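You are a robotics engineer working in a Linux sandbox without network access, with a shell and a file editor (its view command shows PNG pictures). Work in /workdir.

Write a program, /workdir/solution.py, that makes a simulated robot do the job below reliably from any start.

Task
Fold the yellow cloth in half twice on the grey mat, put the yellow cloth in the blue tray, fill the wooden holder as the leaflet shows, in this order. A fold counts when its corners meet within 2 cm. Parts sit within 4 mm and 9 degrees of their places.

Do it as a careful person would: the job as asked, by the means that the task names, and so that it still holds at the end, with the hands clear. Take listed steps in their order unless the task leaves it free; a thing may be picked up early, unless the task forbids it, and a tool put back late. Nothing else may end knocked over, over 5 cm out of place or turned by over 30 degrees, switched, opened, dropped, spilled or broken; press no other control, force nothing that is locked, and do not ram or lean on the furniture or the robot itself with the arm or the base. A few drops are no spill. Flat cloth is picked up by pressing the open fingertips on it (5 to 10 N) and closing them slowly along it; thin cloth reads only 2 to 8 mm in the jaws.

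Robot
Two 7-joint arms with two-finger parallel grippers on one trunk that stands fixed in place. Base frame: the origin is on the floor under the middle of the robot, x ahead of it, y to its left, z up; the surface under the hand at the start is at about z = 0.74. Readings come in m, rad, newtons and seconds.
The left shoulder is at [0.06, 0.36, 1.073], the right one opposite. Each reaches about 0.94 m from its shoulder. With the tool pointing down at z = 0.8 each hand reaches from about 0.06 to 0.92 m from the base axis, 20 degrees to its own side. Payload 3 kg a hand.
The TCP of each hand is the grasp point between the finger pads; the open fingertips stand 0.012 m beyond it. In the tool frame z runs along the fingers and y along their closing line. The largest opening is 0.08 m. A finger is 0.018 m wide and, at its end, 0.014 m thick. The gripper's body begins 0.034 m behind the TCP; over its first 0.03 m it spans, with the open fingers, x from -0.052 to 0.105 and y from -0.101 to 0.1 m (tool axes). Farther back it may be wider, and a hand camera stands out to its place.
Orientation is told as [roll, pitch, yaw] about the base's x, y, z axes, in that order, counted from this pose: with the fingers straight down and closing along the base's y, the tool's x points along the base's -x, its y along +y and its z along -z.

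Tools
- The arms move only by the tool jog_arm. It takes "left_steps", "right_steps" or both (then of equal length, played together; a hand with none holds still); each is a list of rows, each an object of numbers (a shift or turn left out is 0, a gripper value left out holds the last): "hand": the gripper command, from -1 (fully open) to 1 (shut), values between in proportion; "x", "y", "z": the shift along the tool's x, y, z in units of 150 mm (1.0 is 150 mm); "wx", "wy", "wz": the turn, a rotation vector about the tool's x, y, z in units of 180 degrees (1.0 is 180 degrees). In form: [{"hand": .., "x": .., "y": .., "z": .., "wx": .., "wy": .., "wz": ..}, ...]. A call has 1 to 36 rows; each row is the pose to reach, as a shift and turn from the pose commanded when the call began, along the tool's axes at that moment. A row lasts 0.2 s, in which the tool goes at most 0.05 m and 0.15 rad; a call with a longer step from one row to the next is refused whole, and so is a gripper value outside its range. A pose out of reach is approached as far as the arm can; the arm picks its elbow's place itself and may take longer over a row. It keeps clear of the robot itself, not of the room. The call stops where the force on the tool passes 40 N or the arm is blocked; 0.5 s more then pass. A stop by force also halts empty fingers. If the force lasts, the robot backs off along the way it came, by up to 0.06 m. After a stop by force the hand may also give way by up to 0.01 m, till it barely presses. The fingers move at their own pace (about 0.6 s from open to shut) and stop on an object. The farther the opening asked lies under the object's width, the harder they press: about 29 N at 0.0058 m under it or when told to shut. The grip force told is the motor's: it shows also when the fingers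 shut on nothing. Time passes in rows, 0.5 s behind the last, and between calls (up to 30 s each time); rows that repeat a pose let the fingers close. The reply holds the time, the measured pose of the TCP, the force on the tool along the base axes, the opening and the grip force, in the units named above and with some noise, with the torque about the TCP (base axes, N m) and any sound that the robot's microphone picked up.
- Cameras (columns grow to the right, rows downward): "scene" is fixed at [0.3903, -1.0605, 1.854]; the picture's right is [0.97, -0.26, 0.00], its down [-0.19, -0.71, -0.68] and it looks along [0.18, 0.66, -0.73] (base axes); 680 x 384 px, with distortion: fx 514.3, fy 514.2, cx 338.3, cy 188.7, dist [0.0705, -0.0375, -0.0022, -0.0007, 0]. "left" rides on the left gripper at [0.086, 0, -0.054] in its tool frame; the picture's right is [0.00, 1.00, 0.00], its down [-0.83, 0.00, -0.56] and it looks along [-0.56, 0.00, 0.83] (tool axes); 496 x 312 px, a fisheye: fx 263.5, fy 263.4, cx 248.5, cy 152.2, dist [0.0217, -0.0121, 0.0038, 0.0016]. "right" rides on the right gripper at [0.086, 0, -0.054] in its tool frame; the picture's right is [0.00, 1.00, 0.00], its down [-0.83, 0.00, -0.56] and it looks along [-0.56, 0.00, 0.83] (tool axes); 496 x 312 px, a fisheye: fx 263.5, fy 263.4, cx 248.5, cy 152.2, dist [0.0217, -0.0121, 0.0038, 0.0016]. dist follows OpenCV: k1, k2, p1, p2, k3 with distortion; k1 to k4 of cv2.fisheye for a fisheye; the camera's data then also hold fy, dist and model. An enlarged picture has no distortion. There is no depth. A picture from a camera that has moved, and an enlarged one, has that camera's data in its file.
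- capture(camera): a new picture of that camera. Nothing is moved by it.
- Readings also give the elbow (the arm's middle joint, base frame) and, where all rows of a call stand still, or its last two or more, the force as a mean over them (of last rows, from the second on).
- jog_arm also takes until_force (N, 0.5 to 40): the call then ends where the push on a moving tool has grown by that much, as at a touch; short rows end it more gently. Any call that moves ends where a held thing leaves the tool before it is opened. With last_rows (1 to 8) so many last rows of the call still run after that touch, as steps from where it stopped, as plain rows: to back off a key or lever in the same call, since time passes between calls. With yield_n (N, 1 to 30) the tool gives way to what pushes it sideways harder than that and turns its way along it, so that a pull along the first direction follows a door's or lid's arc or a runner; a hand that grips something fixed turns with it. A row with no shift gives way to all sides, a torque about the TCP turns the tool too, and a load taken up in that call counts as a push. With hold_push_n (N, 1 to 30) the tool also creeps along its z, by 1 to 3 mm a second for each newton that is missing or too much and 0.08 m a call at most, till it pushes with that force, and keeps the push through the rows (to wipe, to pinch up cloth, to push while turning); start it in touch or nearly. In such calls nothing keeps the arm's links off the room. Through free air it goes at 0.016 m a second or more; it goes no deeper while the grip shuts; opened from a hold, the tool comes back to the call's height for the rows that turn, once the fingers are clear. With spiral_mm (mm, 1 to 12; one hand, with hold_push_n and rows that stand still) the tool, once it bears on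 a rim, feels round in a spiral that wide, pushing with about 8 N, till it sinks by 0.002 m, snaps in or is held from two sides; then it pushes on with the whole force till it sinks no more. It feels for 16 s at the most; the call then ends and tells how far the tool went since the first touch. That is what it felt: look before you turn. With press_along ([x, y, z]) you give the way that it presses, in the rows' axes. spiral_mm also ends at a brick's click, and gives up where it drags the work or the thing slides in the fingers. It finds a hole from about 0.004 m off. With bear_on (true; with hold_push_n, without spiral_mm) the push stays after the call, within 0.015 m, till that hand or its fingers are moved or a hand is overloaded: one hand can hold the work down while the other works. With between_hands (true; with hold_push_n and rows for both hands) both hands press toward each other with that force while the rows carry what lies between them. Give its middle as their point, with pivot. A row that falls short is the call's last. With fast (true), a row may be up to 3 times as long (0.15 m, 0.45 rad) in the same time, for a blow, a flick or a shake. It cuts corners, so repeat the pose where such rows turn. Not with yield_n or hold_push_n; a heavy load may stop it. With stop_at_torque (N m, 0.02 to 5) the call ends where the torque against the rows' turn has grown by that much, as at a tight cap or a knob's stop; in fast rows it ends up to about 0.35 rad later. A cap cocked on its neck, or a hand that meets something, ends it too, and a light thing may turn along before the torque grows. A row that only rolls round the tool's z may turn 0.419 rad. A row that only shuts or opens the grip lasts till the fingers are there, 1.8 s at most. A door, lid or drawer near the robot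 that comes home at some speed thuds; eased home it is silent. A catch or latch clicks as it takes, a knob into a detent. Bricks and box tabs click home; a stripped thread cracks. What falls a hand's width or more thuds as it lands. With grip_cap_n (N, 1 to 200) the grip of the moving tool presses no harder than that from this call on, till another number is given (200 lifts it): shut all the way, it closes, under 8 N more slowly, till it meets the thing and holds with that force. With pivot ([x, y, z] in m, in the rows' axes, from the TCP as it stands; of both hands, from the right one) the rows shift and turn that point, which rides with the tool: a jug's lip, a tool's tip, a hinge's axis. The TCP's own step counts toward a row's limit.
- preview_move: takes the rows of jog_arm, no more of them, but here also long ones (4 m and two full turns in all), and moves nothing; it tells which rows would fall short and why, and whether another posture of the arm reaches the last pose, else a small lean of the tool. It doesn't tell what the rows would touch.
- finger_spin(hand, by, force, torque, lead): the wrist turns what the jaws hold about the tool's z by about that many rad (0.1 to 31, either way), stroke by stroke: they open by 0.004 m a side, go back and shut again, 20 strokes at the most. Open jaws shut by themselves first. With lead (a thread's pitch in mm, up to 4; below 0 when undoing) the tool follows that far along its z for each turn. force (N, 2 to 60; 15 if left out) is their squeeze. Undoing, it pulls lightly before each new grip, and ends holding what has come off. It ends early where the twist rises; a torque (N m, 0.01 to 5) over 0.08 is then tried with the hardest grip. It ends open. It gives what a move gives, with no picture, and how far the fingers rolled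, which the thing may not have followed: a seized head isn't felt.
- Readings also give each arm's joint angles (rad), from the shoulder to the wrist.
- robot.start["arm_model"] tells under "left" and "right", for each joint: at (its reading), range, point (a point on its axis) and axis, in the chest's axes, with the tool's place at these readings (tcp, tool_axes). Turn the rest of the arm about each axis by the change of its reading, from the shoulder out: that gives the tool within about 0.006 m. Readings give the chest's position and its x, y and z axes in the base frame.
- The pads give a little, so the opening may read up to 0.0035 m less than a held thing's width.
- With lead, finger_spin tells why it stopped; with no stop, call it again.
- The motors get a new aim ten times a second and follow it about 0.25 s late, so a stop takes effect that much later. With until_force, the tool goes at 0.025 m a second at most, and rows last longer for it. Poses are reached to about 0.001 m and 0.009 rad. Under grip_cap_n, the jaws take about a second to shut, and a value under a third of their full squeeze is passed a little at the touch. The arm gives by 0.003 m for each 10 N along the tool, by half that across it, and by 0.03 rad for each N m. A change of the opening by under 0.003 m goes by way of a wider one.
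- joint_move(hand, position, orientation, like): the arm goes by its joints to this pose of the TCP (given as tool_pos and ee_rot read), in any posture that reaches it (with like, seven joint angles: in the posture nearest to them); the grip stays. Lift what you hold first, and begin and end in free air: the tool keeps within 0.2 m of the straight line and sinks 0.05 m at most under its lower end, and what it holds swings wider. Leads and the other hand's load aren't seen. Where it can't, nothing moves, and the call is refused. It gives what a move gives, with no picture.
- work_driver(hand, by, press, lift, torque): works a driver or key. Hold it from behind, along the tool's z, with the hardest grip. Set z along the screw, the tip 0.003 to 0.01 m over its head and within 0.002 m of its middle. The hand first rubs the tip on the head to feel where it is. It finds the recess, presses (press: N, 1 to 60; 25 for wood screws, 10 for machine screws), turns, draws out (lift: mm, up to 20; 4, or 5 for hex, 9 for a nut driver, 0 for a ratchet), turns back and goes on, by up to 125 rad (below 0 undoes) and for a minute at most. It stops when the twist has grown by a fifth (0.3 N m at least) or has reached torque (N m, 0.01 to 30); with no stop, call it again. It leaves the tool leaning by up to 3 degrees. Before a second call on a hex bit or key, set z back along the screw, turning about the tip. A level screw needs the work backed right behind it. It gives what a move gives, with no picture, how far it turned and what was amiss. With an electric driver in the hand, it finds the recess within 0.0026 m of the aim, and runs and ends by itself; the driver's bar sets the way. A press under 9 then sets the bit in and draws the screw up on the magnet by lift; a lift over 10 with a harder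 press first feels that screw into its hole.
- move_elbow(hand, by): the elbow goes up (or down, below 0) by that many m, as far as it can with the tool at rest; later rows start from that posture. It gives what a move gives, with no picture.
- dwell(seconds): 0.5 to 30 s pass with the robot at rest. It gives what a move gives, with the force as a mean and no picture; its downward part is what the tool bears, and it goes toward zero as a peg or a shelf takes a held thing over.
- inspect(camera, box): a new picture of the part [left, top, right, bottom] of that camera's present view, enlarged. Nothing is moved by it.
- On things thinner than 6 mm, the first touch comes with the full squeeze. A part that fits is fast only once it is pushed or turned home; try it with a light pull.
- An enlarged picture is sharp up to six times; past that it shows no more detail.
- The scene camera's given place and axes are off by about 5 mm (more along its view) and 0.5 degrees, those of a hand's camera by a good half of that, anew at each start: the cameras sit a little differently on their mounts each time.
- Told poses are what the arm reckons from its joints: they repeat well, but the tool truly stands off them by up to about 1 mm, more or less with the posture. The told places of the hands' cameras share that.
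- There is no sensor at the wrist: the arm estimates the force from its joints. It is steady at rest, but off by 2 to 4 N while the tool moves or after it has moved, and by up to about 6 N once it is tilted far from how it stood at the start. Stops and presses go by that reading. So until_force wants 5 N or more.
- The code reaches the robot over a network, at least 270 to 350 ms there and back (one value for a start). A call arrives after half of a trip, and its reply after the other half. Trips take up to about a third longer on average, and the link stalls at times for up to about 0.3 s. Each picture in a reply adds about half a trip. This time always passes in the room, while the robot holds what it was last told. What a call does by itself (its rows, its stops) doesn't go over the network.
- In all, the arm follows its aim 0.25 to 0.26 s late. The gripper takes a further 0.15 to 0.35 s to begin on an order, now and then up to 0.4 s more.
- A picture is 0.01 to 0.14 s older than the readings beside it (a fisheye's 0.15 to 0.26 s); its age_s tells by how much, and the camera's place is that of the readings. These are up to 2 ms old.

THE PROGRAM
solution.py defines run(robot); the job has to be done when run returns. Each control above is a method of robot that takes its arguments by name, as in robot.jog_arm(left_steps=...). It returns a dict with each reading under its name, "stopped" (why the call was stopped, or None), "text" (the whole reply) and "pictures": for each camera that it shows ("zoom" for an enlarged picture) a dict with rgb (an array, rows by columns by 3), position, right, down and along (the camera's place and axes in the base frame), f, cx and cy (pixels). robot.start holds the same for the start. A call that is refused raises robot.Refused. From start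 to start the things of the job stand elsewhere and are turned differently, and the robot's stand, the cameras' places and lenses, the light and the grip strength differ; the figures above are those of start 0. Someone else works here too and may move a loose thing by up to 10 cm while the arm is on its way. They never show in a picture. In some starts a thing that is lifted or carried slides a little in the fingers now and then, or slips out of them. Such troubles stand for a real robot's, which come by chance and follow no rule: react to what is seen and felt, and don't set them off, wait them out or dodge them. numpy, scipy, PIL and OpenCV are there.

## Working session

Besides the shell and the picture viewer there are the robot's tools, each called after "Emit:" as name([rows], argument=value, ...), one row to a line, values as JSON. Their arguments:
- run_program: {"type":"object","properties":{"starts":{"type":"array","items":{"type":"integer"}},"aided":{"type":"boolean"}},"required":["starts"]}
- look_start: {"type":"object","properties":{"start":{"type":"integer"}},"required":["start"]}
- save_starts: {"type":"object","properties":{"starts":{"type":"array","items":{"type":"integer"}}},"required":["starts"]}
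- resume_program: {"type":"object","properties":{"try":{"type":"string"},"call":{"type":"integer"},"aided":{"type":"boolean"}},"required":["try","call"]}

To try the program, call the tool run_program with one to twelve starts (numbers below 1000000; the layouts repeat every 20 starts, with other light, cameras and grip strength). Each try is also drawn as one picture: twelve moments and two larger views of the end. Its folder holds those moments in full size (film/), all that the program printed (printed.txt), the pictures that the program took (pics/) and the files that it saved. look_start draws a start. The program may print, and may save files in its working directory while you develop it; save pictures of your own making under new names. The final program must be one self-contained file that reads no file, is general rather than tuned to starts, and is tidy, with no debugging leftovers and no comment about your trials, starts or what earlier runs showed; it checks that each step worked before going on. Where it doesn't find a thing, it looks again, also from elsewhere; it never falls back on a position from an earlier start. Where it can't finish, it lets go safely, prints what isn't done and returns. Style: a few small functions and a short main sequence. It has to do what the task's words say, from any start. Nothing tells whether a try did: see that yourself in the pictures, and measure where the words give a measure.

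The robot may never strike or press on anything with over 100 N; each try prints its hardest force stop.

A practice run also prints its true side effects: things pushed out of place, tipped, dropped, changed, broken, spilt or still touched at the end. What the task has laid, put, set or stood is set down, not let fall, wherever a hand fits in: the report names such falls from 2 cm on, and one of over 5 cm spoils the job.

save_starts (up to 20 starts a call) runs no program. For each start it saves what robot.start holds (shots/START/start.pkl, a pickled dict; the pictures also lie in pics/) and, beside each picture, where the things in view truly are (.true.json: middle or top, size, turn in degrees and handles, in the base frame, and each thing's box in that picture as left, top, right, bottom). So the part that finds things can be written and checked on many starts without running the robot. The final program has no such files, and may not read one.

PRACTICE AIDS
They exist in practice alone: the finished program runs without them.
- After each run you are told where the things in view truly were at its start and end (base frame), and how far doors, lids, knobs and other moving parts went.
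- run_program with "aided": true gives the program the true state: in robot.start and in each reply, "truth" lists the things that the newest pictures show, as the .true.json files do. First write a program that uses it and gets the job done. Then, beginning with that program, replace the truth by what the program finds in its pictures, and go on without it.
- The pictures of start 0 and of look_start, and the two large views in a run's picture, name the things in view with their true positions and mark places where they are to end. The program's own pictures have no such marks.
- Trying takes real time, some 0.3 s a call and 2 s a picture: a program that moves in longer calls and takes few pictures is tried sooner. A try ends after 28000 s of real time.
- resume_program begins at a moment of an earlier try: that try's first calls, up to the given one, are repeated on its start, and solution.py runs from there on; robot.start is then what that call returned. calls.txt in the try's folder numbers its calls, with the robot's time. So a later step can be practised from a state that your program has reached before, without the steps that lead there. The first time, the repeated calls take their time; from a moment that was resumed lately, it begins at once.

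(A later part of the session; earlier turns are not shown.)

```bash
cd /workdir && cat src/e_cloth.py src/f_main.py
```

```text
# ---------------------------------------------------------------- the cloth

CLOTH = 0.292
STRIP = 0.148
TOUCH = MAT + TIPS
OVERHANG = 0.012


def cloth_outline(cell, views, z=MAT + 0.002):
    """Points about 2 mm apart round the largest yellow patch on the mat, anticlockwise."""
    xs, ys = cell.front + np.arange(-0.06, 0.56, 0.0015), np.arange(-0.4, 0.75, 0.0015)
    points = grid(xs, ys, [z]).reshape(len(xs), len(ys), 3)
    total = weight = 0
    for view in views:
        view.cover(placed(cell.parts[0].bulk * 1.2, cell.parts[0].place))
        pixels = view.pixels(points)
        shown = view.read("clear", pixels) / norm(points - view.eye) ** 4
        total, weight = total + shown * view.read("yellow", pixels), weight + shown
    patches = cv2.findContours(np.uint8(total > weight / 2), cv2.RETR_EXTERNAL, cv2.CHAIN_APPROX_NONE)[0]
    if not patches or max(map(cv2.contourArea, patches)) < 700:
        raise Trouble("the cloth does not show")
    columns, rows = max(patches, key=cv2.contourArea)[:, 0].T
    return np.c_[xs[rows], ys[columns]]


def area(outline):
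    return cv2.contourArea(np.float32(outline))


def loose_ends(cell):
    """Two pointed ends on a crumpled cloth's near side, by hand, and the ways from them into the cloth; or None."""
    outline = cell.cloth
    before, after = (unit(np.roll(outline, k, 0) - outline) for k in (14, -14))
    pointed = np.minimum(wrap(bearing(after) - bearing(-before)), 85)
    inward = unit(before + after + unit(outline.mean(0) - outline))
    aside, choices = 50 if area(outline) > 0.045 else 77, []
    for turn in (0, 25, -25, 50, -50):
        picks = [np.argmax(outline @ way(180 + turn - aside * SIDE[hand]) + 0.0006 * pointed) for hand in HANDS]
        left, right = outline[picks]
        facing = wrap(bearing(left - right) - 90)
        if 0.135 < norm(left - right) < 0.33 and abs(facing) < 60 and all(
                end[0] > cell.front and norm(end - shoulder(hand)[:2]) < 0.82 for hand, end in zip(HANDS, (left, right))):
            choices.append((max(((left - outline) @ way(facing)).max(), 0.04) + 0.0005 * abs(turn), picks))
    return [dict(zip(HANDS, points[min(choices)[1]])) for points in (outline, inward)] if choices else None


def near_corners(outline):
    """The near left and near right corners of an outline that is about square."""
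    ahead, left = way(wrap(cv2.minAreaRect(np.float32(outline))[2], 0, 90) + vec(0, 90))
    return outline[(outline @ np.transpose([left - ahead, -left - ahead])).argmax(0)]


def long_axis(outline):
    """The middle of a rectangular outline, and the bearing of its longer sides."""
    corners = cv2.boxPoints(cv2.minAreaRect(np.float32(outline)))
    return corners.mean(0), wrap(bearing(max(np.diff(corners, axis=0), key=norm)), -45, 180)


def is_neat(outline, length, slack):
    """Whether an outline is a rectangle of this length, and half as wide as the cloth."""
    sides = np.sort(cv2.minAreaRect(np.float32(outline))[1])
    return (abs(sides - (CLOTH / 2 + 0.005, length + 0.011)).max() < slack
            and area(outline) > (0.94 - 5 * slack) * sides.prod())


def lies_open(cell, slack):
    """Whether most of the cloth lies open, with a whole edge straight on the near side."""
    hem = np.linspace(*near_corners(cell.cloth), 20)
    return (abs(norm(hem[0] - hem[-1]) - CLOTH) < slack and cKDTree(cell.cloth).query(hem)[0].max() < 0.6 * slack
            and area(cell.cloth) > 0.06 - 0.2 * slack and not cell.folds)


def standby(cell, hand, y):
    """A pose for a hand to wait in while the other works at y."""
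    return vec(max(cell.front + 0.08, 0.55), SIDE[hand] * max(SIDE[hand] * y + 0.3, 0.2), 1.02, -90 * SIDE[hand], 0, 0, 0.08)


def look_at_cloth(cell):
    """Takes the cloth's outline from above, following it if it isn't where it was."""
    for _ in range(3):
        near, y = cell.cloth[:, 0].min(), (cell.cloth[:, 1].min() + cell.cloth[:, 1].max()) / 2
        travel(cell, {"left": vec(min(near + 0.07, 0.68), y, 1.02, 0, -15, 0, 0.08), "right": standby(cell, "right", y)}, 0.95)
        view = cell.look("left")
        notice_changes(cell, view)
        try:
            cell.cloth = cloth_outline(cell, [view])
        except Trouble:
            cell.cloth = cloth_outline(cell, survey_views(cell))
        log(cell, "LOOK", np.round(cv2.minAreaRect(np.float32(cell.cloth))[1], 3), round(cv2.contourArea(np.float32(cell.cloth)), 4), cloth_truth(cell))  #dbg
        if cell.cloth[:, 0].min() > near - 0.035 and abs(cell.cloth[:, 1].mean() - y) < 0.06:
            return


def clear_lane(cell):
    """Picks a strip of the mat between tray and holder to work on, and stands aside the parts that crowd it."""
    lanes = np.arange(-0.15, 0.141, 0.005)
    boxes = cell.obstacles(cell.leaflet, *cell.parts)
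    room = abs(boxes[(boxes[:, 0] < cell.front + 0.28) & (boxes[:, 2] > MAT), 1] - lanes[:, None]).min(1, initial=0.17)
    cell.lane = lanes[np.argmax(room + 0.1 * lanes)]
    limit = min(cell.lane - CLOTH / 2, cell.cloth[:, 1].min() + 0.01) - 0.135
    part = max(cell.parts, key=lambda part: placed(part.bulk, part.place)[:, 1].max())
    if placed(part.bulk, part.place)[:, 1].max() < limit:
        return True
    park(cell, "left")
    locate(cell, part, False)
    return make_room(cell, part, left_limit=limit - 0.02)


def shut_hands(cell):
    return [hand for hand in HANDS if cell.opening[hand] < 0.005]


def has_cloth(cell, least=0.0008):
    return all(cell.width(hand) > least for hand in shut_hands(cell))


def check_grip(cell):
    if not has_cloth(cell):
        raise Trouble("the cloth is not in the fingers")


def jaw_yaw(hand, inward):
    """The yaw at which the jaws close along a way."""
    return wrap(bearing(inward) - 90, -75 * SIDE[hand], 180)


def first_yellow(view, edge, inward):
    """Where the cloth begins, going inward, near where it is thought to."""
    spots = edge + grid(*[np.arange(-0.04, 0.04, 0.001)] * 2) @ way(bearing(inward) + vec(0, 90))
    yellow = [view.at("yellow", np.c_[spots + inward * a, np.full(len(spots), MAT + 0.002)]) for a in (0, 0.003, 0.006)]
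    spots = spots[np.min(yellow, 0) > 0.45]
    if len(spots) < 50 or (spots[0] - edge) @ inward < -0.038:
        raise Trouble("the cloth is not where it was")
    return spots[:8].mean(0)


def press_down(cell, poses, depth=0.0015):
    """Lowers the fingertips at these poses till they touch the cloth, and then a little more."""
    cell.move({hand: [moved(pose, up=-0.01)] for hand, pose in poses.items()}, 0.003, until_force=6)
    cell.move({hand: [moved(cell.pose(hand), up=-depth)] for hand in poses})


def pinch(cell, spots, inward, lean=0):
    """Presses the open fingertips on either side of each spot, shuts the outer one on the inner, and lifts."""
    yaws = {hand: jaw_yaw(hand, inward) for hand in spots}
    poses = {hand: stretched(hand, vec(spot, TOUCH, yaws[hand], 0.9 * inward + lean * way(yaws[hand]), 0.044))
             for hand, spot in spots.items()}
    cell.must_move({hand: [moved(pose, up=0.05)] * 3 + [moved(pose, up=0.02)] for hand, pose in poses.items()}, 0.025)
    press_down(cell, poses)
    poses = {hand: moved(pose, z=cell.pose(hand)[2]) for hand, pose in poses.items()}
    cell.move({hand: [pose] * 3 + [moved(pose, 0.022 * inward, opening=0)] * 3 for hand, pose in poses.items()},
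              0.0025, hold_push_n=7)
    if cell.now["stopped"]:
        raise Trouble("the pinch was stopped")
    cell.move({hand: [moved(cell.pose(hand), up=0.04)] for hand in spots}, 0.01)
    log(cell, "PINCH", [cell.width(hand) for hand in spots], cloth_truth(cell))  #dbg


def check_pinch(cell):
    """Puts the cloth back if a hand has missed it."""
    if not has_cloth(cell):
        cell.move({hand: [moved(cell.pose(hand), up=-0.025)] for hand in shut_hands(cell)}, 0.01)
        release(cell)
        raise Trouble("the pinch missed the cloth")


def release(cell):
    """Opens the jaws and lifts them off the cloth."""
    poses = {hand: moved(cell.pose(hand), up=0.003, opening=0.04) for hand in shut_hands(cell)}
    cell.move({hand: [pose] * 3 + [moved(pose, up=0.035)] for hand, pose in poses.items()}, 0.006)


def astride(cell, span):
    """The y of the left and of the right hand, a span apart across the lane."""
    return cell.lane + span * vec(0.5, -0.5)


def abreast(cell, span, x, z, lean=5):
    """Poses of the shut hands, a span apart across the lane, at a distance from the table's edge and a height."""
    return {hand: stretched(hand, vec(cell.front + x, cell.lane + SIDE[hand] * span / 2, z, -90 * SIDE[hand], 0, -lean * SIDE[hand], 0))
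            for hand in shut_hands(cell)}


def hold_out(cell, *where):
    """Brings the hands that hold the cloth abreast, with the wrists farther apart if the arms would meet."""
    if not cell.move({hand: [pose] for hand, pose in abreast(cell, *where).items()}, 0.025):
        check_grip(cell)
        cell.move({hand: [vec(cell.pose(hand)[:5], pose[5:]), pose] for hand, pose in abreast(cell, *where, 12).items()}, 0.025)
    check_grip(cell)


def pull_taut(cell, span, widest):
    """Lets the cloth hang and moves the hands apart, a little at a time, till it pulls on them. Gives their span."""
    hold_out(cell, span - 0.005, 0.14, 1.09)
    pulls = []
    for span in np.append(np.arange(span, widest - 0.002, 0.005), widest):
        hold_out(cell, span, 0.14, 1.09)
        pulls.append(cell.now["right_ft_force"][1] - cell.now["left_ft_force"][1])
        log(cell, "pull", round(span, 3), np.round([cell.now[hand + "_ft_force"][1] for hand in HANDS], 1), [cell.width(hand) for hand in HANDS])  #dbg
        if pulls[-1] > min(pulls) + 7:
            return span - 0.005
    return span


def draw_onto_mat(cell, span, *passage):
    """Draws the hanging cloth over the table's edge, by way of these points (x, z), till its hem lies on the mat."""
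    hands, z = shut_hands(cell), 0.915
    for point in (-0.025, max(cell.pose(hands[0])[2], 1.08)), *passage:
        hold_out(cell, span, *point)
    for _ in range(10):
        hold_out(cell, span, 0.19, z)
        cell.cloth = cloth_outline(cell, [cell.look(hand) for hand in hands])
        short = cell.front + 0.012 - cell.cloth[:, 0].min()
        log(cell, "drawn", short, cloth_truth(cell))  #dbg
        if short < 0:
            break
        z += 0.007 + 0.6 * short


def lay_out(cell):
    """Lets the held cloth hang, pulls it taut if both hands have it, and lays it out on the mat."""
    hands, span = shut_hands(cell), 0
    if len(hands) == 2:
        span = pull_taut(cell, np.clip(norm((cell.pose("left") - cell.pose("right"))[:2]) - 0.012, 0.125, 0.25), 0.268)
    else:
        idle = HANDS[hands[0] == "left"]
        cell.go(idle, standby(cell, idle, cell.lane))
        hold_out(cell, span, 0.12, 1.16)
    log(cell, "span", span, cloth_truth(cell))  #dbg
    draw_onto_mat(cell, span, (-0.03, 0.79), (0.08, 0.79), (0.19, 0.8))
    reach, points = min(cell.cloth[:, 0].min() + 0.275, cell.front + 0.305, 0.84), cell.obstacles()
    while reach > cell.front + 0.22 and min(clearance(moved(pose, opening=0.04), points) for pose in
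                                            abreast(cell, span, reach - cell.front, TOUCH + 0.015).values()) < 0.006:
        reach -= 0.01
    hold_out(cell, span, reach - cell.front, TOUCH + 0.018)
    release(cell)
    cell.cloth, cell.folds = grid([cell.front, reach], [cell.lane]), 0


def spread(cell):
    """Takes the cloth by two near ends and lays it out; by turns with all layers there and with the top one alone."""
    ends, ways = loose_ends(cell)
    inward, left = way(bearing(ends["left"] - ends["right"]) - vec(90, 0))
    deeper = 0.017 if cell.folds or cell.history.count(spread) % 4 == 0 else -0.007
    above = {hand: stretched(hand, vec(end, TOUCH + 0.07, jaw_yaw(hand, inward), -7 * left * SIDE[hand], 0.08))
             for hand, end in ends.items()}
    hands, spots = HANDS, {}
    for height, inset in ((0.9, 0.023), (MAT, 0.03)):
        cell.must_move({hand: cell.route(hand, above[hand], height) for hand in hands})
        for hand in hands:
            spots[hand] = first_yellow(cell.look(hand), ends[hand], ways[hand]) + inset * ways[hand] + deeper * inward
        span = (spots["left"] - spots["right"]) @ left
        spots.update({hand: spots[hand] + max(0, 0.112 - span) / len(hands) * left * SIDE[hand] for hand in hands})
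        pinch(cell, {hand: spots[hand] for hand in hands}, inward, np.interp(span, (0.112, 0.135), (6, 3)))
        hands = [hand for hand in HANDS if cell.width(hand) < 0.0012]
        if not hands:
            break
    check_pinch(cell)
    lay_out(cell)


def gather(cell):
    """Takes the cloth up by one hand, wherever it lies, and lays it out."""
    spots = np.vstack([cell.cloth[::4] * (1 - k) + cell.cloth.mean(0) * k for k in np.arange(0.1, 1, 0.1)])
    depths = np.array([cv2.pointPolygonTest(np.float32(cell.cloth), tuple(spot), True) for spot in spots])
    room = np.minimum(cKDTree(cell.obstacles(cell.tray)[:, :2]).query(spots)[0] - 0.04, spots[:, 0] - cell.front - 0.02)
    spot = spots[np.argmax(np.minimum(depths, room).clip(max=0.02) - 0.05 * (spots[:, 0] + abs(spots[:, 1] - spots[:, 1].mean())))]
    cell.go("left", stretched("left", vec(spot, TOUCH + 0.09, -90, 0, 0, 0.044)), 0.9)
    pinch(cell, {"left": spot}, way(0))
    check_pinch(cell)
    cell.move({"left": [stretched("left", moved(cell.pose("left"), z=1.0))]}, 0.025)
    lay_out(cell)


def sweep(cell):
    """Holds the cloth down at one side and sweeps the other flat with the fingertips; the sides by turns."""
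    still, moving = HANDS[::-1] if cell.history[-2:] == [sweep] * 2 else HANDS
    hem = near_corners(cell.cloth)
    facing, points = bearing(hem[0] - hem[1]) - 90, cell.obstacles()

    def pose(hand, across):
        spot = hem[HANDS.index(still)] + 0.069 * way(facing) + across * way(facing + 90 * SIDE[moving])
        return stretched(hand, vec(spot, TOUCH + 0.0022, facing - 90 * SIDE[hand], 0, 0, 0.08))

    starts = {still: pose(still, 0.02), moving: pose(moving, 0.145)}
    ends = [pose(moving, across) for across in np.arange(0.145, CLOTH + 0.012, 0.005)]
    end = ends[np.argmax([clearance(end, points) < 0.005 for end in ends[1:]] + [True])]
    cell.must_move({hand: cell.route(hand, moved(start, up=0.04), 0.9) + [moved(start, up=0.012)] for hand, start in starts.items()})
    press_down(cell, {still: starts[still]}, 0.0037)
    cell.move({moving: [starts[moving]] * 2 + [end, moved(end, up=0.04)]}, 0.008)
    log(cell, "swept", round(norm(end[:2] - starts[still][:2]) + .02, 3), cell.now[still + "_ft_force"])  #dbg
    cell.move({hand: [moved(cell.pose(hand), z=TOUCH + 0.06)] for hand in HANDS}, 0.015)


def hem_corners(outline, width):
    """The two near corners, left and right, as they would lie if their tips lay flat."""
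    tips = np.array([outline[np.argmax(outline @ (-1, SIDE[hand]))] for hand in HANDS])
    corners = []
    for hand, tip in zip(HANDS, tips):
< truncated lines 300-307 >
... cloth's hem does not lie straight")
    return np.array(corners)


def pressing(hem):
    """Poses of both shut hands on the cloth, a little behind the corners of its hem."""
    facing, half = bearing(hem[0] - hem[1]) - 90, max(norm(hem[0] - hem[1]) / 2 - 0.015, 0.054)
    ahead, left = way(facing + vec(0, 90))
    return {hand: stretched(hand, vec(hem.mean(0) + 0.04 * ahead + half * left * side, TOUCH, facing - 90 * side, -4 * left * side, 0), 0.34)
            for hand, side in SIDE.items()}


def hover(cell, poses):
    """Takes the cloth's outline from close above these poses."""
    cell.must_move({hand: cell.route(hand, moved(pose, up=0.06), MAT) + [moved(pose, up=0.06)] for hand, pose in poses.items()}, 0.025)
    cell.cloth = cloth_outline(cell, [cell.look(hand) for hand in poses])


def slide(cell, push, first, *later):
    """Presses on the flat cloth, slides it along through these poses of the hands and takes its new outline."""
    cell.must_move({hand: cell.route(hand, moved(pose, up=0.04), MAT) + [moved(pose, up=0.018)] for hand, pose in first.items()})
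    press_down(cell, first)
    cell.move({hand: [cell.pose(hand)] * 3 + [moved(poses[hand], z=cell.pose(hand)[2]) for poses in later + later[-1:]]
               for hand in first}, 0.004, hold_push_n=push)
    log(cell, "pressed", [round(cell.pose(hand)[2] - TOUCH, 4) for hand in first], cell.now["left_joint angles"])  #dbg
    hover(cell, later[-1])
    log(cell, "slid", round(cell.cloth[:, 0].min() - cell.front, 4), cloth_truth(cell))  #dbg


def jut_out(cell, width):
    """Slides the cloth into the lane, till its hem juts over the table's edge. Gives the hem's corners."""
    hover(cell, pressing(hem_corners(cell.cloth, width)))
    for _ in range(4):
        hem = hem_corners(cell.cloth, width)
        inland = hem[:, 0].min() > cell.front - 0.002
        goal = grid([cell.front + (-OVERHANG if inland else 0.015)], astride(cell, norm(hem[0] - hem[1])))
        slide(cell, 6, pressing(hem), pressing(goal))
        if inland and cKDTree(cell.cloth).query(goal)[0].max() < 0.019:
            return goal
    raise Trouble("the cloth's hem does not come to the table's edge")


def pad_pose(hold, ahead, z, lean, opening):
    """The pose with the tip of the near pad ahead of a hold (x, y, yaw, facing) and z above the mat."""
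    x, y, yaw, facing = hold
    pose = vec((x, y) + ahead * way(facing), MAT + z, yaw, lean * way(facing), opening)
    pose[:3] += tool_axes(pose) @ (0, np.sign(facing - yaw) * opening / 2, -TIPS)
    return pose


def pad_paths(holds, *steps):
    """Paths of the hands through steps (ahead, z, lean, opening) from their holds."""
    return {hand: [stretched(hand, pad_pose(hold, *step)) for step in steps] for hand, hold in holds.items()}


def feel_edge(cell):
    """Finds the table's edge exactly, by a light touch."""
    start, end = (pad_pose((cell.front, 0, -90, 0), x, -0.006, 25, 0.04) for x in (-0.012, 0.02))
    goals = {"left": start, "right": standby(cell, "right", 0)}
    cell.must_move({hand: cell.route(hand, goal, 0.95) for hand, goal in goals.items()})
    cell.move({"left": [end]}, 0.002, until_force=5)
    beyond = 0.02 + cell.pose("left")[0] - end[0]
    log(cell, "edge felt", cell.front, beyond)  #dbg
    cell.move({"left": [start]})
    if -0.006 < beyond < 0.016:
        cell.front += beyond
        return True
    return False


def scooping(holds, *steps):
    """Paths through steps (ahead, z, opening) at the table's edge, with as much lean as each wrist allows."""
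    paths = {}
    for hand, hold in holds.items():
        lean = np.interp(norm(hold[:2] - shoulder(hand)[:2]), (0.37, 0.43), (18, 25))
        paths[hand] = [stretched(hand, pad_pose(hold, ahead, z, lean, opening)) for ahead, z, opening in steps]
    return paths


def hem_tip(cell, hand, y):
    """The x at which the cloth begins near the table's edge, at about this y."""
    spots = grid(cell.front + np.arange(-0.024, 0.005, 0.0005), y + np.linspace(-0.009, 0.009, 7), [MAT])
    return spots[cell.look(hand).at("yellow", spots) > 0.6, 0].min(initial=np.inf)


def scoop(cell, thickness, *tries):
    """Takes a hem that juts out: the near pad rises against it and lifts it, and the far one shuts on that.

    A try tells at which y each hand takes it, and how deep. Where a layer is missed, the hem is put back for the next.
    """
    above = -0.025, 0.03, 0.08
    for ys, push in tries:
        holds = {hand: vec(cell.front - 0.004, y, -90 * SIDE[hand], 0) for hand, y in zip(HANDS, ys)}
        cell.must_move({hand: cell.route(hand, pose, MAT) + [pose] for hand, (pose,) in scooping(holds, above).items()}, 0.025)
        for hand, hold in holds.items():
            hold[0] = min(hem_tip(cell, hand, hold[1]) + push, cell.front - 0.001)
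        cell.must_move(scooping(holds, (-0.027, -0.02, 0.08)), 0.025)
        log(cell, "joints", [cell.now[hand + "_joint angles"][4:6] for hand in holds], [round(h[0] - cell.front, 4) for h in holds.values()], cloth_truth(cell))  #dbg
        cell.must_move(scooping(holds, (-0.006, -0.02, 0.08), (0.0015, 0.005, 0.075), (0.011, 0.021, 0.02), *[(0.011, 0.021, 0)] * 3), 0.0025)
        if all([hem_tip(cell, hand, hold[1]) > cell.front + 0.002 for hand, hold in holds.items()]) and has_cloth(cell, thickness):
            log(cell, "SCOOP", [cell.width(hand) for hand in holds], cloth_truth(cell))  #dbg
            return
        log(cell, "SCOOP", [cell.width(hand) for hand in holds], cloth_truth(cell))  #dbg
        cell.must_move(scooping(holds, (0.008, 0.02, 0.02), (0.004, 0.02, 0.02), (-0.045, 0.01, 0.02), (-0.045, 0.03, 0.08), above), 0.006)
    raise Trouble("the fingers did not get all of the hem")


def lay_hem(cell, holds, x, height):
    """Lays down a hem that is held x from its edge, lets go of it, and strokes and presses it flat with the far finger."""
    cell.must_move(pad_paths(holds, (x, height + 0.007, 18, 0)), 0.008)
    cell.look(next(iter(holds))); log(cell, "laid", np.round(list(holds.values()), 3)[:, :2].ravel(), cloth_truth(cell))  #dbg
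    check_grip(cell)
    cell.must_move(pad_paths(holds, *[(x - 0.022, height + 0.001, 14, 0.024)] * 4), 0.004)
    cell.look(next(iter(holds))); log(cell, "opened", cloth_truth(cell))  #dbg
    cell.must_move(pad_paths(holds, (-0.019, height + 0.005, 0, 0.024)), 0.004)
    cell.move(pad_paths(holds, (-0.019, height - 0.009, 0, 0.024)), 0.002, until_force=5)
    cell.must_move(pad_paths(holds, (-0.019, 0.06, 0, 0.024)), 0.015)


def corner_holds(hem, span):
    """Holds for both hands, a span apart on a hem."""
    left = unit(hem[0] - hem[1])
    return {hand: vec(hem.mean(0) + left * SIDE[hand] * span / 2, bearing(left) - vec(90 + 90 * SIDE[hand], 90)) for hand in HANDS}


def curl_offset(cell, hem):
    """How far to the left of its true middle the hem's middle shows, where one side of the cloth is curled."""
    bulges = [np.ptp(vec(corner[1], cell.cloth[(abs(cell.cloth - corner - (0.07, 0)) < (0.055, 0.045)).all(1), 1])) for corner in hem]
    return np.clip((bulges[1] - bulges[0]) / 0.006, -1, 1) * max(0, CLOTH - 0.003 - norm(hem[0] - hem[1])) / 2


def fold_over(cell, span, width, height, shift):
    """Draws the hanging cloth onto the mat anew and lays the held hem on the other, its corners shifted by this much."""
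    draw_onto_mat(cell, span, (-0.01, 0.955))
    hem = hem_corners(cell.cloth, width) + shift
    cell.cloth, cell.folds = np.vstack([hem, hem + (CLOTH / 2, 0)]), cell.folds + 1
    holds = corner_holds(hem, span)
    cell.must_move(pad_paths(holds, (0.165, 0.12, 0, 0), (0.12, 0.09, 8, 0), (0.06, 0.044, 15, 0)), 0.015)
    lay_hem(cell, holds, 0.015, height)


def fold_once(cell):
    """Takes the open cloth's near corners and folds it in half."""
    hem = jut_out(cell, CLOTH)
    span, offset = min(CLOTH, norm(hem[0] - hem[1])) - 0.037, curl_offset(cell, hem)
    scoop(cell, 0.0009, (astride(cell, span), 0.007), (astride(cell, span - 0.014), 0.009))
    span = pull_taut(cell, cell.pose("left")[1] - cell.pose("right")[1], CLOTH - 0.018)
    fold_over(cell, span, CLOTH, 0.004, (0, offset - 0.002))


def fold_again(cell):
    """Takes the near end of the once folded cloth and folds it in half."""
    hem = jut_out(cell, STRIP)
    span = np.clip(norm(hem[0] - hem[1]) - 0.027, 0.11, 0.124)
    scoop(cell, 0.0018, *((astride(cell, span) + 0.0015, push) for push in (0.007, 0.009)))
    hold_out(cell, span + 0.006, 0.15, 1.08)
    bulge = [(0.006, 0), (0, 0)]  # the first fold stands up in a loop, so its end looks nearer than it is
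    fold_over(cell, span + 0.006, STRIP, 0.008, bulge)


def turn_strip(cell):
    """Turns the once folded cloth on the mat till it lies along the lane, its fold on the left."""
    middle, along = long_axis(cell.cloth)
    inland = cell.front + 0.17, cell.lane
    slide(cell, 8, *({"left": vec(spot, TOUCH, yaw, 0, 0, 0.08)} for spot, yaw in ((middle, along - 90), (inland, along - 90), (inland, -90))))


def point_out(cell):
    """Turns and slides the packet till its loose corners point over the table's edge. Gives their y."""
    for _ in range(5):
        corners = cv2.boxPoints(cv2.minAreaRect(np.float32(cell.cloth)))
        middle, tip = corners.mean(0), cell.cloth[cell.cloth[:, 0] < cell.cloth[:, 0].min() + 0.02]
        facing, short = bearing(middle - corners[np.argmax(corners @ way(200))]), tip[:, 0].min() - cell.front + 0.0185
        if abs(facing) < 14 and abs(short) < 0.004:
            return (tip[:, 1].min() + tip[:, 1].max()) / 2
        start = vec(middle - 0.025 * way(facing), TOUCH, facing, 0, 0, 0.07)
        end = moved(start, (-short, 0)) if abs(facing) < 14 else vec(cell.front + 0.06, middle[1], TOUCH, 0, 0, 0, 0.07)
        slide(cell, 8, {"left": start}, {"left": end})
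    raise Trouble("the folded cloth does not come to the table's edge")


def stow(cell):
    """Takes the packet by its four corners and lays it in the tray, along the diagonal that is in easiest reach."""
    y = point_out(cell)
    scoop(cell, 0.0032, ([y], 0.015), ([y], 0.017))
    holds = {"left": vec(cell.front - OVERHANG, y, -90, 0)}
    cell.must_move(pad_paths(holds, (0.04, 0.06, 25, 0), (0.09, 0.13, 25, 0), (0.15, 0.185, 20, 0), (0.17, 0.245, 15, 0)), 0.015)
    steps = (0.2, 0.245, 15, 0), (0.2, 0.19, 22, 0), (0.165, 0.16, 25, 0), (0.095, 0.095, 25, 0), (0.06, 0.05, 22, 0)
    for _ in range(3):
        tray = cell.tray.place
        choices = [vec(tray[:2] - 0.095 * way(facing), facing - 90, facing) for facing in wrap(tray[3] + 45, 45, 90) + vec(0, 90)]
        holds = {"left": min(choices, key=lambda hold: max(arm_length("left", pad_pose(hold, *step)) for step in steps))}
        cell.move(pad_paths(holds, steps[0]), 0.02)
        notice_changes(cell, cell.look("left"))
        if norm((cell.tray.place - tray)[:2]) < 0.01:
            break
    check_grip(cell)
    cell.move(pad_paths(holds, *steps), 0.014)
    cell.cloth = grid([-0.1, 0.1], [0]) + cell.tray.place[:2]
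    lay_hem(cell, holds, 0.028, 0.012)


def lies_in_tray(cell, slack):
    """Looks from straight above whether the cloth lies neatly folded within the tray's walls."""
    cell.go("left", stretched("left", vec(cell.cloth.mean(0) - (0.01, 0.03), 1.01, -90, 0, 15, 0.08)))
    view = cell.look("left")
    find(cell, cell.tray, [view], span=(0.03, 0.03))
    outline = cloth_outline(cell, [view], MAT + 0.01)
    log(cell, "LOOK", np.round(cv2.minAreaRect(np.float32(outline))[1], 3), round(cv2.contourArea(np.float32(outline)), 4), cloth_truth(cell))  #dbg
    inside = abs((outline - cell.tray.place[:2]) @ way(cell.tray.place[3] + vec(0, 90)).T).max() < 0.112
    return inside and is_neat(outline, CLOTH / 2, slack)


def next_step(cell, slack):
    """What the cloth on the mat needs next. A fold that isn't neat, or a step that keeps failing, means starting over."""
    if cell.folds == 2 and is_neat(cell.cloth, CLOTH / 2, slack):
        steps = [stow]
    elif cell.folds == 1 and is_neat(cell.cloth, CLOTH, slack):
        steps = [fold_again if abs(long_axis(cell.cloth)[1]) < 20 else turn_strip]
    elif lies_open(cell, 0.02) and spread not in cell.history[-1:]:
        steps = [fold_once]
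    else:
        steps = [sweep] * bool(lies_open(cell, 0.1) and spread in cell.history[-2:])
    steps += [spread] * bool(loose_ends(cell))
    return next((step for step in steps if cell.history[1:][-3:] != [step] * 3), gather)


def work_cloth(cell):
    """Looks at the cloth and does what it needs next. Tells whether it lies folded in the tray."""
    look_at_cloth(cell)
    slack = 0.011 + 0.0005 * len(cell.history)
    in_tray = norm(cell.cloth.mean(0) - cell.tray.place[:2]) < 0.13
    if in_tray and cell.folds == 2 and lies_in_tray(cell, slack):
        return True
    if not clear_lane(cell):
        return False
    cell.history.append(gather if in_tray else next_step(cell, slack))
    log(cell, "STEP", cell.history[-1].__name__)  #dbg
    cell.history[-1](cell)
    return False


# ---------------------------------------------------------------- the job

def lift_off(cell, hand):
    """Opens a hand a little and raises it."""
    pose = moved(cell.pose(hand), opening=min(cell.width(hand) + 0.014, 0.08))
    cell.move({hand: [pose] * 3 + [stretched(hand, moved(pose, z=max(pose[2], MAT + 0.16)))]}, 0.03)


def free_hands(cell):
    """Sets down whatever is held, opens the hands and lifts them clear."""
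    for hand in HANDS:
        if hand not in shut_hands(cell) or cell.width(hand) < 0.0008:
            lift_off(cell, hand)
    if any(cell.width(hand) < 0.007 for hand in shut_hands(cell)):
        with suppress(Trouble, cell.robot.Refused):
            lay_out(cell)
    for hand in shut_hands(cell):
        cell.move({hand: [moved(cell.pose(hand), (max(0, cell.front + 0.15 - cell.pose(hand)[0]), 0))]}, 0.01, until_force=8)
        cell.move({hand: [moved(cell.pose(hand), z=MAT + 0.03)]}, 0.01, until_force=6)
        lift_off(cell, hand)


def persist(cell, tries, failure, step, *args):
    """Repeats a step till it reports success."""
    for _ in range(tries):
        try:
            if step(cell, *args):
                return
        except (Trouble, cell.robot.Refused) as trouble:
            print("Trying again:", trouble)
            log(cell, "TROUBLE", trouble)  #dbg
            free_hands(cell)
    raise Trouble(failure)


def run(robot):
    cell = Cell(robot)
    try:
        persist(cell, 2, "the things of the job were not found", survey)
        persist(cell, 14, "there is no room to fold the cloth; the holder is not filled", clear_lane)
        persist(cell, 3, "the table's edge was not found; cloth and holder are left", feel_edge)
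        persist(cell, 30, "the cloth does not lie folded in the tray; the holder is not filled", work_cloth)
        fill_holder(cell)
    except (Trouble, robot.Refused) as trouble:
        print("Not done:", trouble)
        free_hands(cell)
    with suppress(Trouble, robot.Refused):
        park(cell, *HANDS)
```

```bash
cd /workdir && cat src/d_parts.py; sed -n 298,309p src/e_cloth.py
```

```text
# ---------------------------------------------------------------- the parts

HOLDER_TOP = MAT + 0.028
POCKET_FLOOR = MAT + 0.006
LABEL_ARC = 150


def label_direction(part, view):
    """The bearing in which a standing part's label faces, and by how much the picture leaves that open."""
    tone, low, high = part.label
    angles = np.arange(0, 360, 2)
    ring = np.c_[part.place[:2] + way(angles) * part.radius, np.full(len(angles), MAT)]
    points = ring[:, None] + np.linspace((0, 0, low), (0, 0, high), 7)
    shown = ramp((unit(view.eye[:2] - ring[:, :2]) * way(angles)).sum(1), 0.25, 0.5) * view.at("clear", points).mean(1)
    evidence = shown * (2 * view.at(tone, points).mean(1) - 1) * (1 if tone == "green" else -1)
    marks = (abs(wrap(angles[:, None] - angles)) <= LABEL_ARC / 2) @ evidence
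    likely = angles[marks > marks.max() - 0.9]
    middle = bearing(way(likely).sum(0))
    return middle, abs(wrap(likely - middle)).max()


def locate(cell, part, read_label):
    """Looks at a loose part from close by. The yaw of a labelled one is then 0 when its label faces the robot."""
    yaw = 0
    for attempt in range(6):
        aim = part.place[:2]
        view = look_at(cell, "right", aim, yaw)
        notice_changes(cell, view, part)
        if not find(cell, part, [view]):
            find_all(cell, [part])
            park(cell, "left")
            yaw += 60
        elif norm(part.place[:2] - aim) < 0.03:
            if not (part.label and read_label) or part.place[4]:
                return
            facing, doubt = label_direction(part, view)
            aside = wrap(bearing(view.eye[:2] - part.place[:2]) - facing)
            part.place[3] = facing + 180
            log(cell, "label", wrap(part.place[3]), doubt, round(aside), "true", wrap(truth(cell, part.name).get("yaw", np.nan) + 90))  #dbg
            if doubt <= 7 and (50 < abs(aside) < 118 or attempt > 2):
                return
            edges = wrap(facing + 180 + vec(80, -80), easy_yaw("right", aim))
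            yaw = edges[np.argmin(abs(edges - easy_yaw("right", aim)))]
    raise Trouble(f"the {part.name} does not show clearly")


def grasp_pose(part, place, grasp, opening):
    """The right hand's pose on a part at a place; a grasp is (spin, pitch, height) on the part."""
    spin, pitch, height = grasp
    axes = Rotation.from_euler("ZYZ", place[3:6], degrees=True) * Rotation.from_euler("ZY", (spin, -pitch), degrees=True)
    position = placed(vec(0, 0, height - part.height / 2)[None], place)[0]
    return hand_pose("right", position, axes.as_matrix() @ FINGERS_DOWN, opening)


def held_width(part):
    return 2 * part.radius if part.place[4] else part.grip_width


def pick_pose(part, place, grasp):
    pose = grasp_pose(part, place, grasp, held_width(part) + 0.018)
    return moved(pose, up=max(0, MAT + 0.0165 - pose[2]))


def grasps_on(part):
    """Ways to take a part as it is. On a lying one the first three lean so that it can be stood up."""
    if not part.place[4]:
        return grid((0, 180) if part.period else range(0, 360, 15), (0, 12, -12, 24, -24), part.grips)
    upright = [(spin, 90 - spin, share * part.height) for spin in (0, 180) for share in (0.15, 0.4, 0.6, 0.85)]
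    return np.array([(0, 50, part.waist), (0, 40, part.waist), (180, -68, part.waist)] + upright) - (part.place[5], 0, 0)


def strain(pose, points):
    """What speaks against a pose of the right hand; infinite where it is out of reach or would touch something."""
    too_low = norm(pose[4:6]) > 70 or lowest_point(pose) < MAT + 0.003
    bent_back = pose[4:6] @ unit(pose[:2] - shoulder("right")[:2]) > 36
    if too_low or bent_back or not all(within_reach("right", moved(pose, up=up)) for up in (0, 0.06)):
        return np.inf
    room = clearance(pose, points)
    return np.inf if room < 0.003 else 0.02 / min(room, 0.015) + (abs(pose[3] - easy_yaw("right", pose)) / 140) ** 4


def plan_grasp(cell, part, goals, *but):
    """The best grasp with which the part can be taken and put at one of the goals, and that goal; or None."""
    points = cell.obstacles(part, *but)
    plans = []
    for grasp in grasps_on(part):
        cost = strain(pick_pose(part, part.place, grasp), points) + abs(grasp[1]) / 20 + 150 * abs(grasp[2] - 0.45 * part.height)
        if np.isfinite(cost):
            plans += [(cost + strain(grasp_pose(part, goal, grasp, held_width(part) + 0.012), points) + extra, grasp, goal)
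                      for goal, extra in goals if np.isfinite(extra)]
    for cost, grasp, goal in sorted(plans, key=lambda plan: plan[0])[:1]:
        if np.isfinite(cost):
            log(cell, "plan", part.name, round(cost, 2), grasp, goal, pick_pose(part, part.place, grasp), grasp_pose(part, goal, grasp, 0))  #dbg
            return grasp, goal
    return None


def pick(cell, part, grasp):
    """Takes hold of a part after a last look. Gives the part's frame in tool axes, or None if it got away."""
    planned, pose = part.place.copy(), pick_pose(part, part.place, grasp)
    cell.go("right", moved(pose, z=max(pose[2] + 0.05, part.place[2] * 2 - MAT + 0.03), opening=0.08))
    view = cell.look("right")
    notice_changes(cell, view, part)
    if planned[4]:
        still_there = likeness([view], part, planned[None], 0.004)[0] > 0.1
    else:
        still_there = find(cell, part, [view], least=0.3) and norm(part.place[:3] - planned[:3]) < 0.008
    if not still_there:
        return None
    part.place[3] = wrap(part.place[3], planned[3], part.period) if part.period else planned[3]
    pose = pick_pose(part, part.place, grasp)
    if clearance(pose, cell.obstacles(part)) < 0.001:
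        return None
    above = moved(pose, z=cell.pose("right")[2])
    cell.must_move({"right": [above] * 3})
    if cell.move({"right": [pose]}, 0.01, until_force=10):
        cell.move({"right": [pose]})
        cell.move({"right": [moved(pose, opening=part.grip_width - 0.012), moved(pose, opening=0), moved(pose, opening=0)]}, 0.004)
        log(cell, "gripped", cell.width("right"), cell.pose("right") - pose, truth(cell, part.name))  #dbg
        if cell.width("right") > 0.007:
            return frame(part.place, cell.pose("right"))
    cell.move({"right": [moved(cell.pose("right"), opening=pose[6])] * 3 + [above]})
    return None


def frame(place, pose):
    """The middle and axes, in tool axes, of a thing at a place that the jaws have centred between them."""
    tool = tool_axes(pose)
    return (place[:3] - pose[:3]) @ tool * (1, 0, 1), tool.T @ Rotation.from_euler("ZYZ", place[3:6], degrees=True).as_matrix()


def carrying_pose(hold, goal):
    """The right hand's pose that brings the held part to a place."""
    tool = Rotation.from_euler("ZYZ", goal[3:6], degrees=True).as_matrix() @ hold[1].T
    return hand_pose("right", goal[:3] - tool @ hold[0], tool, 0)


def carry(cell, part, hold, goal):
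    """Brings the held part to a little above a place. Gives a picture from there and the new hold, if it has slid."""
    pose = moved(carrying_pose(hold, goal), up=0.025 + (goal[2] - part.height / 2 > MAT + 0.001) * (HOLDER_TOP - POCKET_FLOOR))
    load = hold[0] + part.bulk @ hold[1].T
    load = part, np.vstack([load, load - 0.012 * tool_axes(pose)[2]])
    if cell.pose("right")[2] < MAT + 0.035:
        raised = moved(cell.pose("right"), up=0.16)
        cell.move({"right": [stretched("right", raised), stretched("right", vec(raised[:4], 0, 0, 0))]}, 0.03)
    cell.move({"right": cell.route("right", pose, pose[2], load)}, 0.03)
    part.place[:2] = cell.pose("right")[:2]
    if cell.width("right") < 0.006 or cell.now["stopped"]:
        raise Trouble(f"the {part.name} slipped")
    view = cell.look("right")
    return view, None if goal[4] else slid_hold(cell, view, part, hold)


def slid_hold(cell, view, part, hold):
    """The hold as the picture shows it, if the part has slid down or tipped between the pads; else None."""
    yaw = bearing(view.tool[:, 1]) - 90
    plane = Rotation.from_euler("z", yaw, degrees=True).as_matrix()
    axes, pivot = plane.T @ view.tool @ hold[1], view.tcp - (0, 0, 0.006)
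    arm = (view.tcp + view.tool @ hold[0] - pivot) @ plane

    def places(slides):
        middles = Rotation.from_euler("y", slides[:, 2:], degrees=True).apply(arm + slides[:, [0, 2, 1]] * (1, 0, -1))
        return np.c_[pivot + middles @ plane.T, slides[:, 2:] * (0, 1, 0) + (yaw, np.degrees(np.arcsin(axes[0, 2])), bearing(axes[:2, 0]))]

    def score(slides, gap):
        return likeness([view], part, places(slides), gap) - 15 * abs(slides[:, 0])

    slide, mark = best_fit(score, grid((-0.002, 0, 0.002), np.arange(0, 0.025, 0.002), range(-24, 25, 2)),
                           np.diag([0.001, 0.0015, 1.5]), 0.002, 0.0007)
    before = score(np.zeros((1, 3)), 0.001)[0]
    log(cell, "in hand", slide, round(before, 2), round(mark, 2), "width", cell.width("right"), "true", truth(cell, part.name).get("centre", np.nan) - places(np.zeros((1, 3)))[0, :3], truth(cell, part.name).get("tilt"))  #dbg
    view.cover(placed(part.bulk * 1.1, places(slide[None] * (mark > 0.33))[0]))
    if mark > max(0.33 if slide[1] > 0.008 else 0.5, 1.4 * before) and norm(slide / (0.0035, 0.005, 4)) > 1:
        return frame(places(slide[None])[0], hand_pose("right", view.tcp, view.tool, 0))
    return None


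def let_go(cell, part):
    pose = moved(cell.pose("right"), up=0.0005)
    loose = moved(pose, opening=max(cell.width("right"), part.grip_width) + 0.012)
    cell.opening["right"] = cell.width("right") - 0.004
    cell.move({"right": [loose] * 2}, 0.003)
    cell.must_move({"right": [moved(loose, z=MAT + 0.145)]}, 0.025)


def rim(x, y, *size):
    """Points on a circle or a rectangle, each with its way outward."""
    if len(size) == 1:
        ring = way(np.arange(0, 360, 15))
        return np.c_[(x, y) + ring * size, ring]
    sides = np.repeat(way(np.arange(0, 360, 90)), 6, 0)
    return np.c_[(x, y) + (sides + np.tile(np.linspace(-0.75, 0.75, 6), 4)[:, None] * sides[:, ::-1]) * size, sides]


def find_pockets(cell, view):
    """Sets the holder's place exactly, by the pockets that nothing hides. Tells whether they showed."""
    rims = np.vstack([rim(0, 0, 0.0545, 0.0945) * (1, 1, -1, -1)] + [rim(*part.pocket) for part in cell.parts if not part.seated])
    for part in cell.parts:
        if part.seated:
            view.cover(placed(part.bulk * 1.1, part.place))

    def score(places, gap):
        bright, dark = (placed(np.c_[rims[:, :2] + k * rims[:, 2:], np.full(len(rims), 0.014)], places) for k in (gap, -gap))
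        shown = view.at("clear", bright) * view.at("clear", dark)
        contrast = np.tanh(2 * (view.at("light", bright) - view.at("light", dark))) * view.at("wood", bright)
        return (shown * contrast).sum(1) / (shown.sum(1) + 10)

    near = np.arange(-0.012, 0.0121, 0.003)
    guesses = cell.holder.place + grid(near, near, [0], (-4, -2, 0, 2, 4), [0], [0])
    place, mark = best_fit(score, guesses, np.diag([0.002, 0.002, 0, 1.2, 0, 0])[[0, 1, 3]], 0.003, 0.0007)
    seen(cell, cell.holder, place, mark)  #dbg
    if mark > 0.35:
        cell.holder.place = place
        for part in cell.parts:
            if part.seated:
                part.place = pocket_place(cell, part)
    return mark > 0.35


def check_holder(cell):
    """Looks at the holder from above, and finds it anew if it has been moved."""
    for _ in range(3):
        view = look_at(cell, "right", cell.holder.place[:2] - (0.03, 0), 0, MAT + 0.17)
        if find_pockets(cell, view):
            return view
        if not find(cell, cell.holder, [view], least=0.4):
            find_all(cell, [cell.holder])
            park(cell, "left")
    raise Trouble("the holder's pockets do not show")


def pocket_place(cell, part, spin=0):
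    spot = placed(vec(part.pocket[:2], 0)[None], cell.holder.place)[0, :2]
    return vec(spot, POCKET_FLOOR + part.height / 2, cell.holder.place[3], 0, spin)


def insert(cell, part, hold, spin):
    """Lowers the held part into its pocket, feeling for it if it meets the rim, and lets go once it is down."""
    for _ in range(4):
        view, slid = carry(cell, part, hold, pocket_place(cell, part, spin))
        if slid:
            hold = slid
            break
        if not find_pockets(cell, view):
            find(cell, cell.holder, [view], least=0.3)
            continue
        seat = carrying_pose(hold, pocket_place(cell, part, spin))
        over_rim = moved(seat, up=HOLDER_TOP - POCKET_FLOOR + 0.004)
        cell.move({"right": [moved(over_rim, up=0.02)]})
        if cell.move({"right": [over_rim]}, 0.005, until_force=7):
            cell.move({"right": [over_rim]})
            log(cell, "over rim", cell.pose("right") - over_rim, truth(cell, part.name).get("centre", np.nan) - pocket_place(cell, part)[:3])  #dbg
            cell.move({"right": [moved(seat, up=-0.006)]}, 0.004, until_force=7)
        log(cell, "lowered", cell.pose("right") - seat, cell.now["right_ft_force"], truth(cell, part.name))  #dbg
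        if cell.pose("right")[2] > seat[2] + 0.005:
            cell.move({"right": [cell.pose("right")] * 3}, hold_push_n=7, spiral_mm=5,
                      press_along=(-tool_axes(seat)[2]).tolist())
            log(cell, "SPIRAL", cell.pose("right") - seat, cell.now["stopped"], cell.now["text"][-150:].replace("\n", " "), truth(cell, part.name))  #dbg
        if cell.pose("right")[2] < seat[2] + 0.012:
            return let_go(cell, part)
    set_down(cell, part, hold, vec(next(free_spots(cell, part)), MAT + part.height / 2, cell.holder.place[3], 0, spin))
    raise Trouble(f"the {part.name} did not go into its pocket")


def set_down(cell, part, hold, goal):
    """Stands the held part on the mat."""
    pose = carrying_pose(carry(cell, part, hold, goal)[1] or hold, goal)
    cell.move({"right": [moved(pose, up=0.022)]})
    cell.move({"right": [moved(pose, up=-0.008)]}, 0.004, until_force=6)
    log(cell, "set down", cell.pose("right") - pose, truth(cell, part.name))  #dbg
    part.place = goal.copy()
    let_go(cell, part)


def free_spots(cell, part, left_limit=0.1):
    """Good spots on the mat, the best first: right of the limit, in easy reach and with room around them."""
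    spots = grid(cell.front + np.arange(0.06, 0.33, 0.01), np.arange(cell.right_end + 0.06, 0.1, 0.01))
    room = cKDTree(np.vstack([cell.obstacles(part)[:, :2], cell.cloth])).query(spots)[0] - part.radius
    for other in cell.parts:
        if other.place[4] and other is not part:
            room = np.minimum(room, norm(spots - other.place[:2]) - 0.11)
    if len(cell.cloth) > 2:
        room -= [cv2.pointPolygonTest(np.float32(cell.cloth), tuple(spot), False) > 0 for spot in spots]
    inland = np.minimum(spots[:, 0] - cell.front, spots[:, 1] - cell.right_end)
    excess = np.maximum(spots[:, 1] + part.radius - left_limit, norm(spots - shoulder("right")[:2]) - 0.76).clip(0)
    marks = room.clip(max=0.06) + 0.2 * inland.clip(max=0.11) - 0.05 * norm(spots - part.place[:2]) - 9 * excess
    fair = marks.max() - 0.025
    while marks.max() > fair:
        best = spots[marks.argmax()]
        marks -= norm(spots - best) < 0.05
        yield best


def restand(cell, part, left_limit):
    """Stands a part on a free spot, turned about as it is to sit, or else lays it where it can be stood up."""
    period = 360 if part.label else part.period
    turns = {spin: abs(wrap(spin, 0, period)) / 40 if period and not part.place[4] else 0 for spin in range(0, 360, 30)}
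    choices = [[(vec(spot, MAT + part.height / 2, 0, 0, spin), cost) for spin, cost in turns.items()]
               for spot in free_spots(cell, part, 0.1 if part.place[4] else left_limit)]
    if part.place[4]:
        points = cell.obstacles(part)
        places = [vec(spot, part.place[2], yaw, part.place[4:]) for spot in free_spots(cell, part) for yaw in range(0, 360, 30)]
        choices.append([(place, 3 * strain(pick_pose(part, place, grasps_on(part)[0]), points)) for place in places])
    for goals in choices:
        plan = plan_grasp(cell, part, goals)
        if plan:
            hold = pick(cell, part, plan[0])
            if hold:
                set_down(cell, part, hold, plan[1])
            return True
    return False


def make_room(cell, part, goals=(), left_limit=0.1):
    """Moves a loose part that blocks this one's way to its goals, else the part itself, else a neighbour."""
    loose = sorted((other for other in cell.parts if not other.seated), key=lambda other: norm((other.place - part.place)[:2]))
    for other in [other for other in loose[1:] if goals and plan_grasp(cell, part, goals, other)] + loose[:3]:
        if other is not part:
            locate(cell, other, False)
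        if restand(cell, other, left_limit):
            return
    raise Trouble(f"the hand cannot get at the {part.name}")


def is_seated(cell, part):
    """Looks whether the part stands in its pocket."""
    part.place = pocket_place(cell, part)
    view = look_at(cell, "right", cell.holder.place[:2] - (0.03, 0), 0, MAT + 0.17)
    mark = likeness([view], part, part.place[None], 0.003)[0]
    log(cell, "SEATED", part.name, mark, truth(cell, part.name))  #dbg
    part.seated = mark > 0.1
    return part.seated


def seat_part(cell, part):
    """One go at bringing a part into its pocket, or at least to where that can be done. Tells whether it sits."""
    locate(cell, part, True)
    spins = [] if part.place[4] else [0] if part.label else range(0, 360, part.period or 30)
    goals = [(pocket_place(cell, part, spin), 0) for spin in spins]
    plan = plan_grasp(cell, part, goals)
    if plan is None:
        return make_room(cell, part, goals)
    hold = pick(cell, part, plan[0])
    if hold is None:
        return False
    insert(cell, part, hold, plan[1][5])
    return is_seated(cell, part)


def fill_holder(cell):
    park(cell, "left")
    check_holder(cell)
    for part in cell.parts:
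        persist(cell, 10, f"the {part.name} is not in the holder", seat_part, part)


    corners = []
    for hand, tip in zip(HANDS, tips):
        ways = way(bearing(tips[0] - tips[1]) - vec(90, 90 + 90 * SIDE[hand]))
        offsets = (outline - tip) @ ways.T
        sides = [offsets[(abs(offsets[:, 1 - k] - 0.032) < 0.012) & (abs(offsets[:, k]) < 0.019), k] for k in (0, 1)]
        if min(map(len, sides)) < 4:
            raise Trouble("a corner of the cloth does not lie flat")
        corners.append(tip + [np.median(side) for side in sides] @ ways)
    if abs(norm(corners[0] - corners[1]) - width) > 0.018 + 0.04 * width:
        raise Trouble("the cloth's hem does not lie straight")
    return np.array(corners)
```

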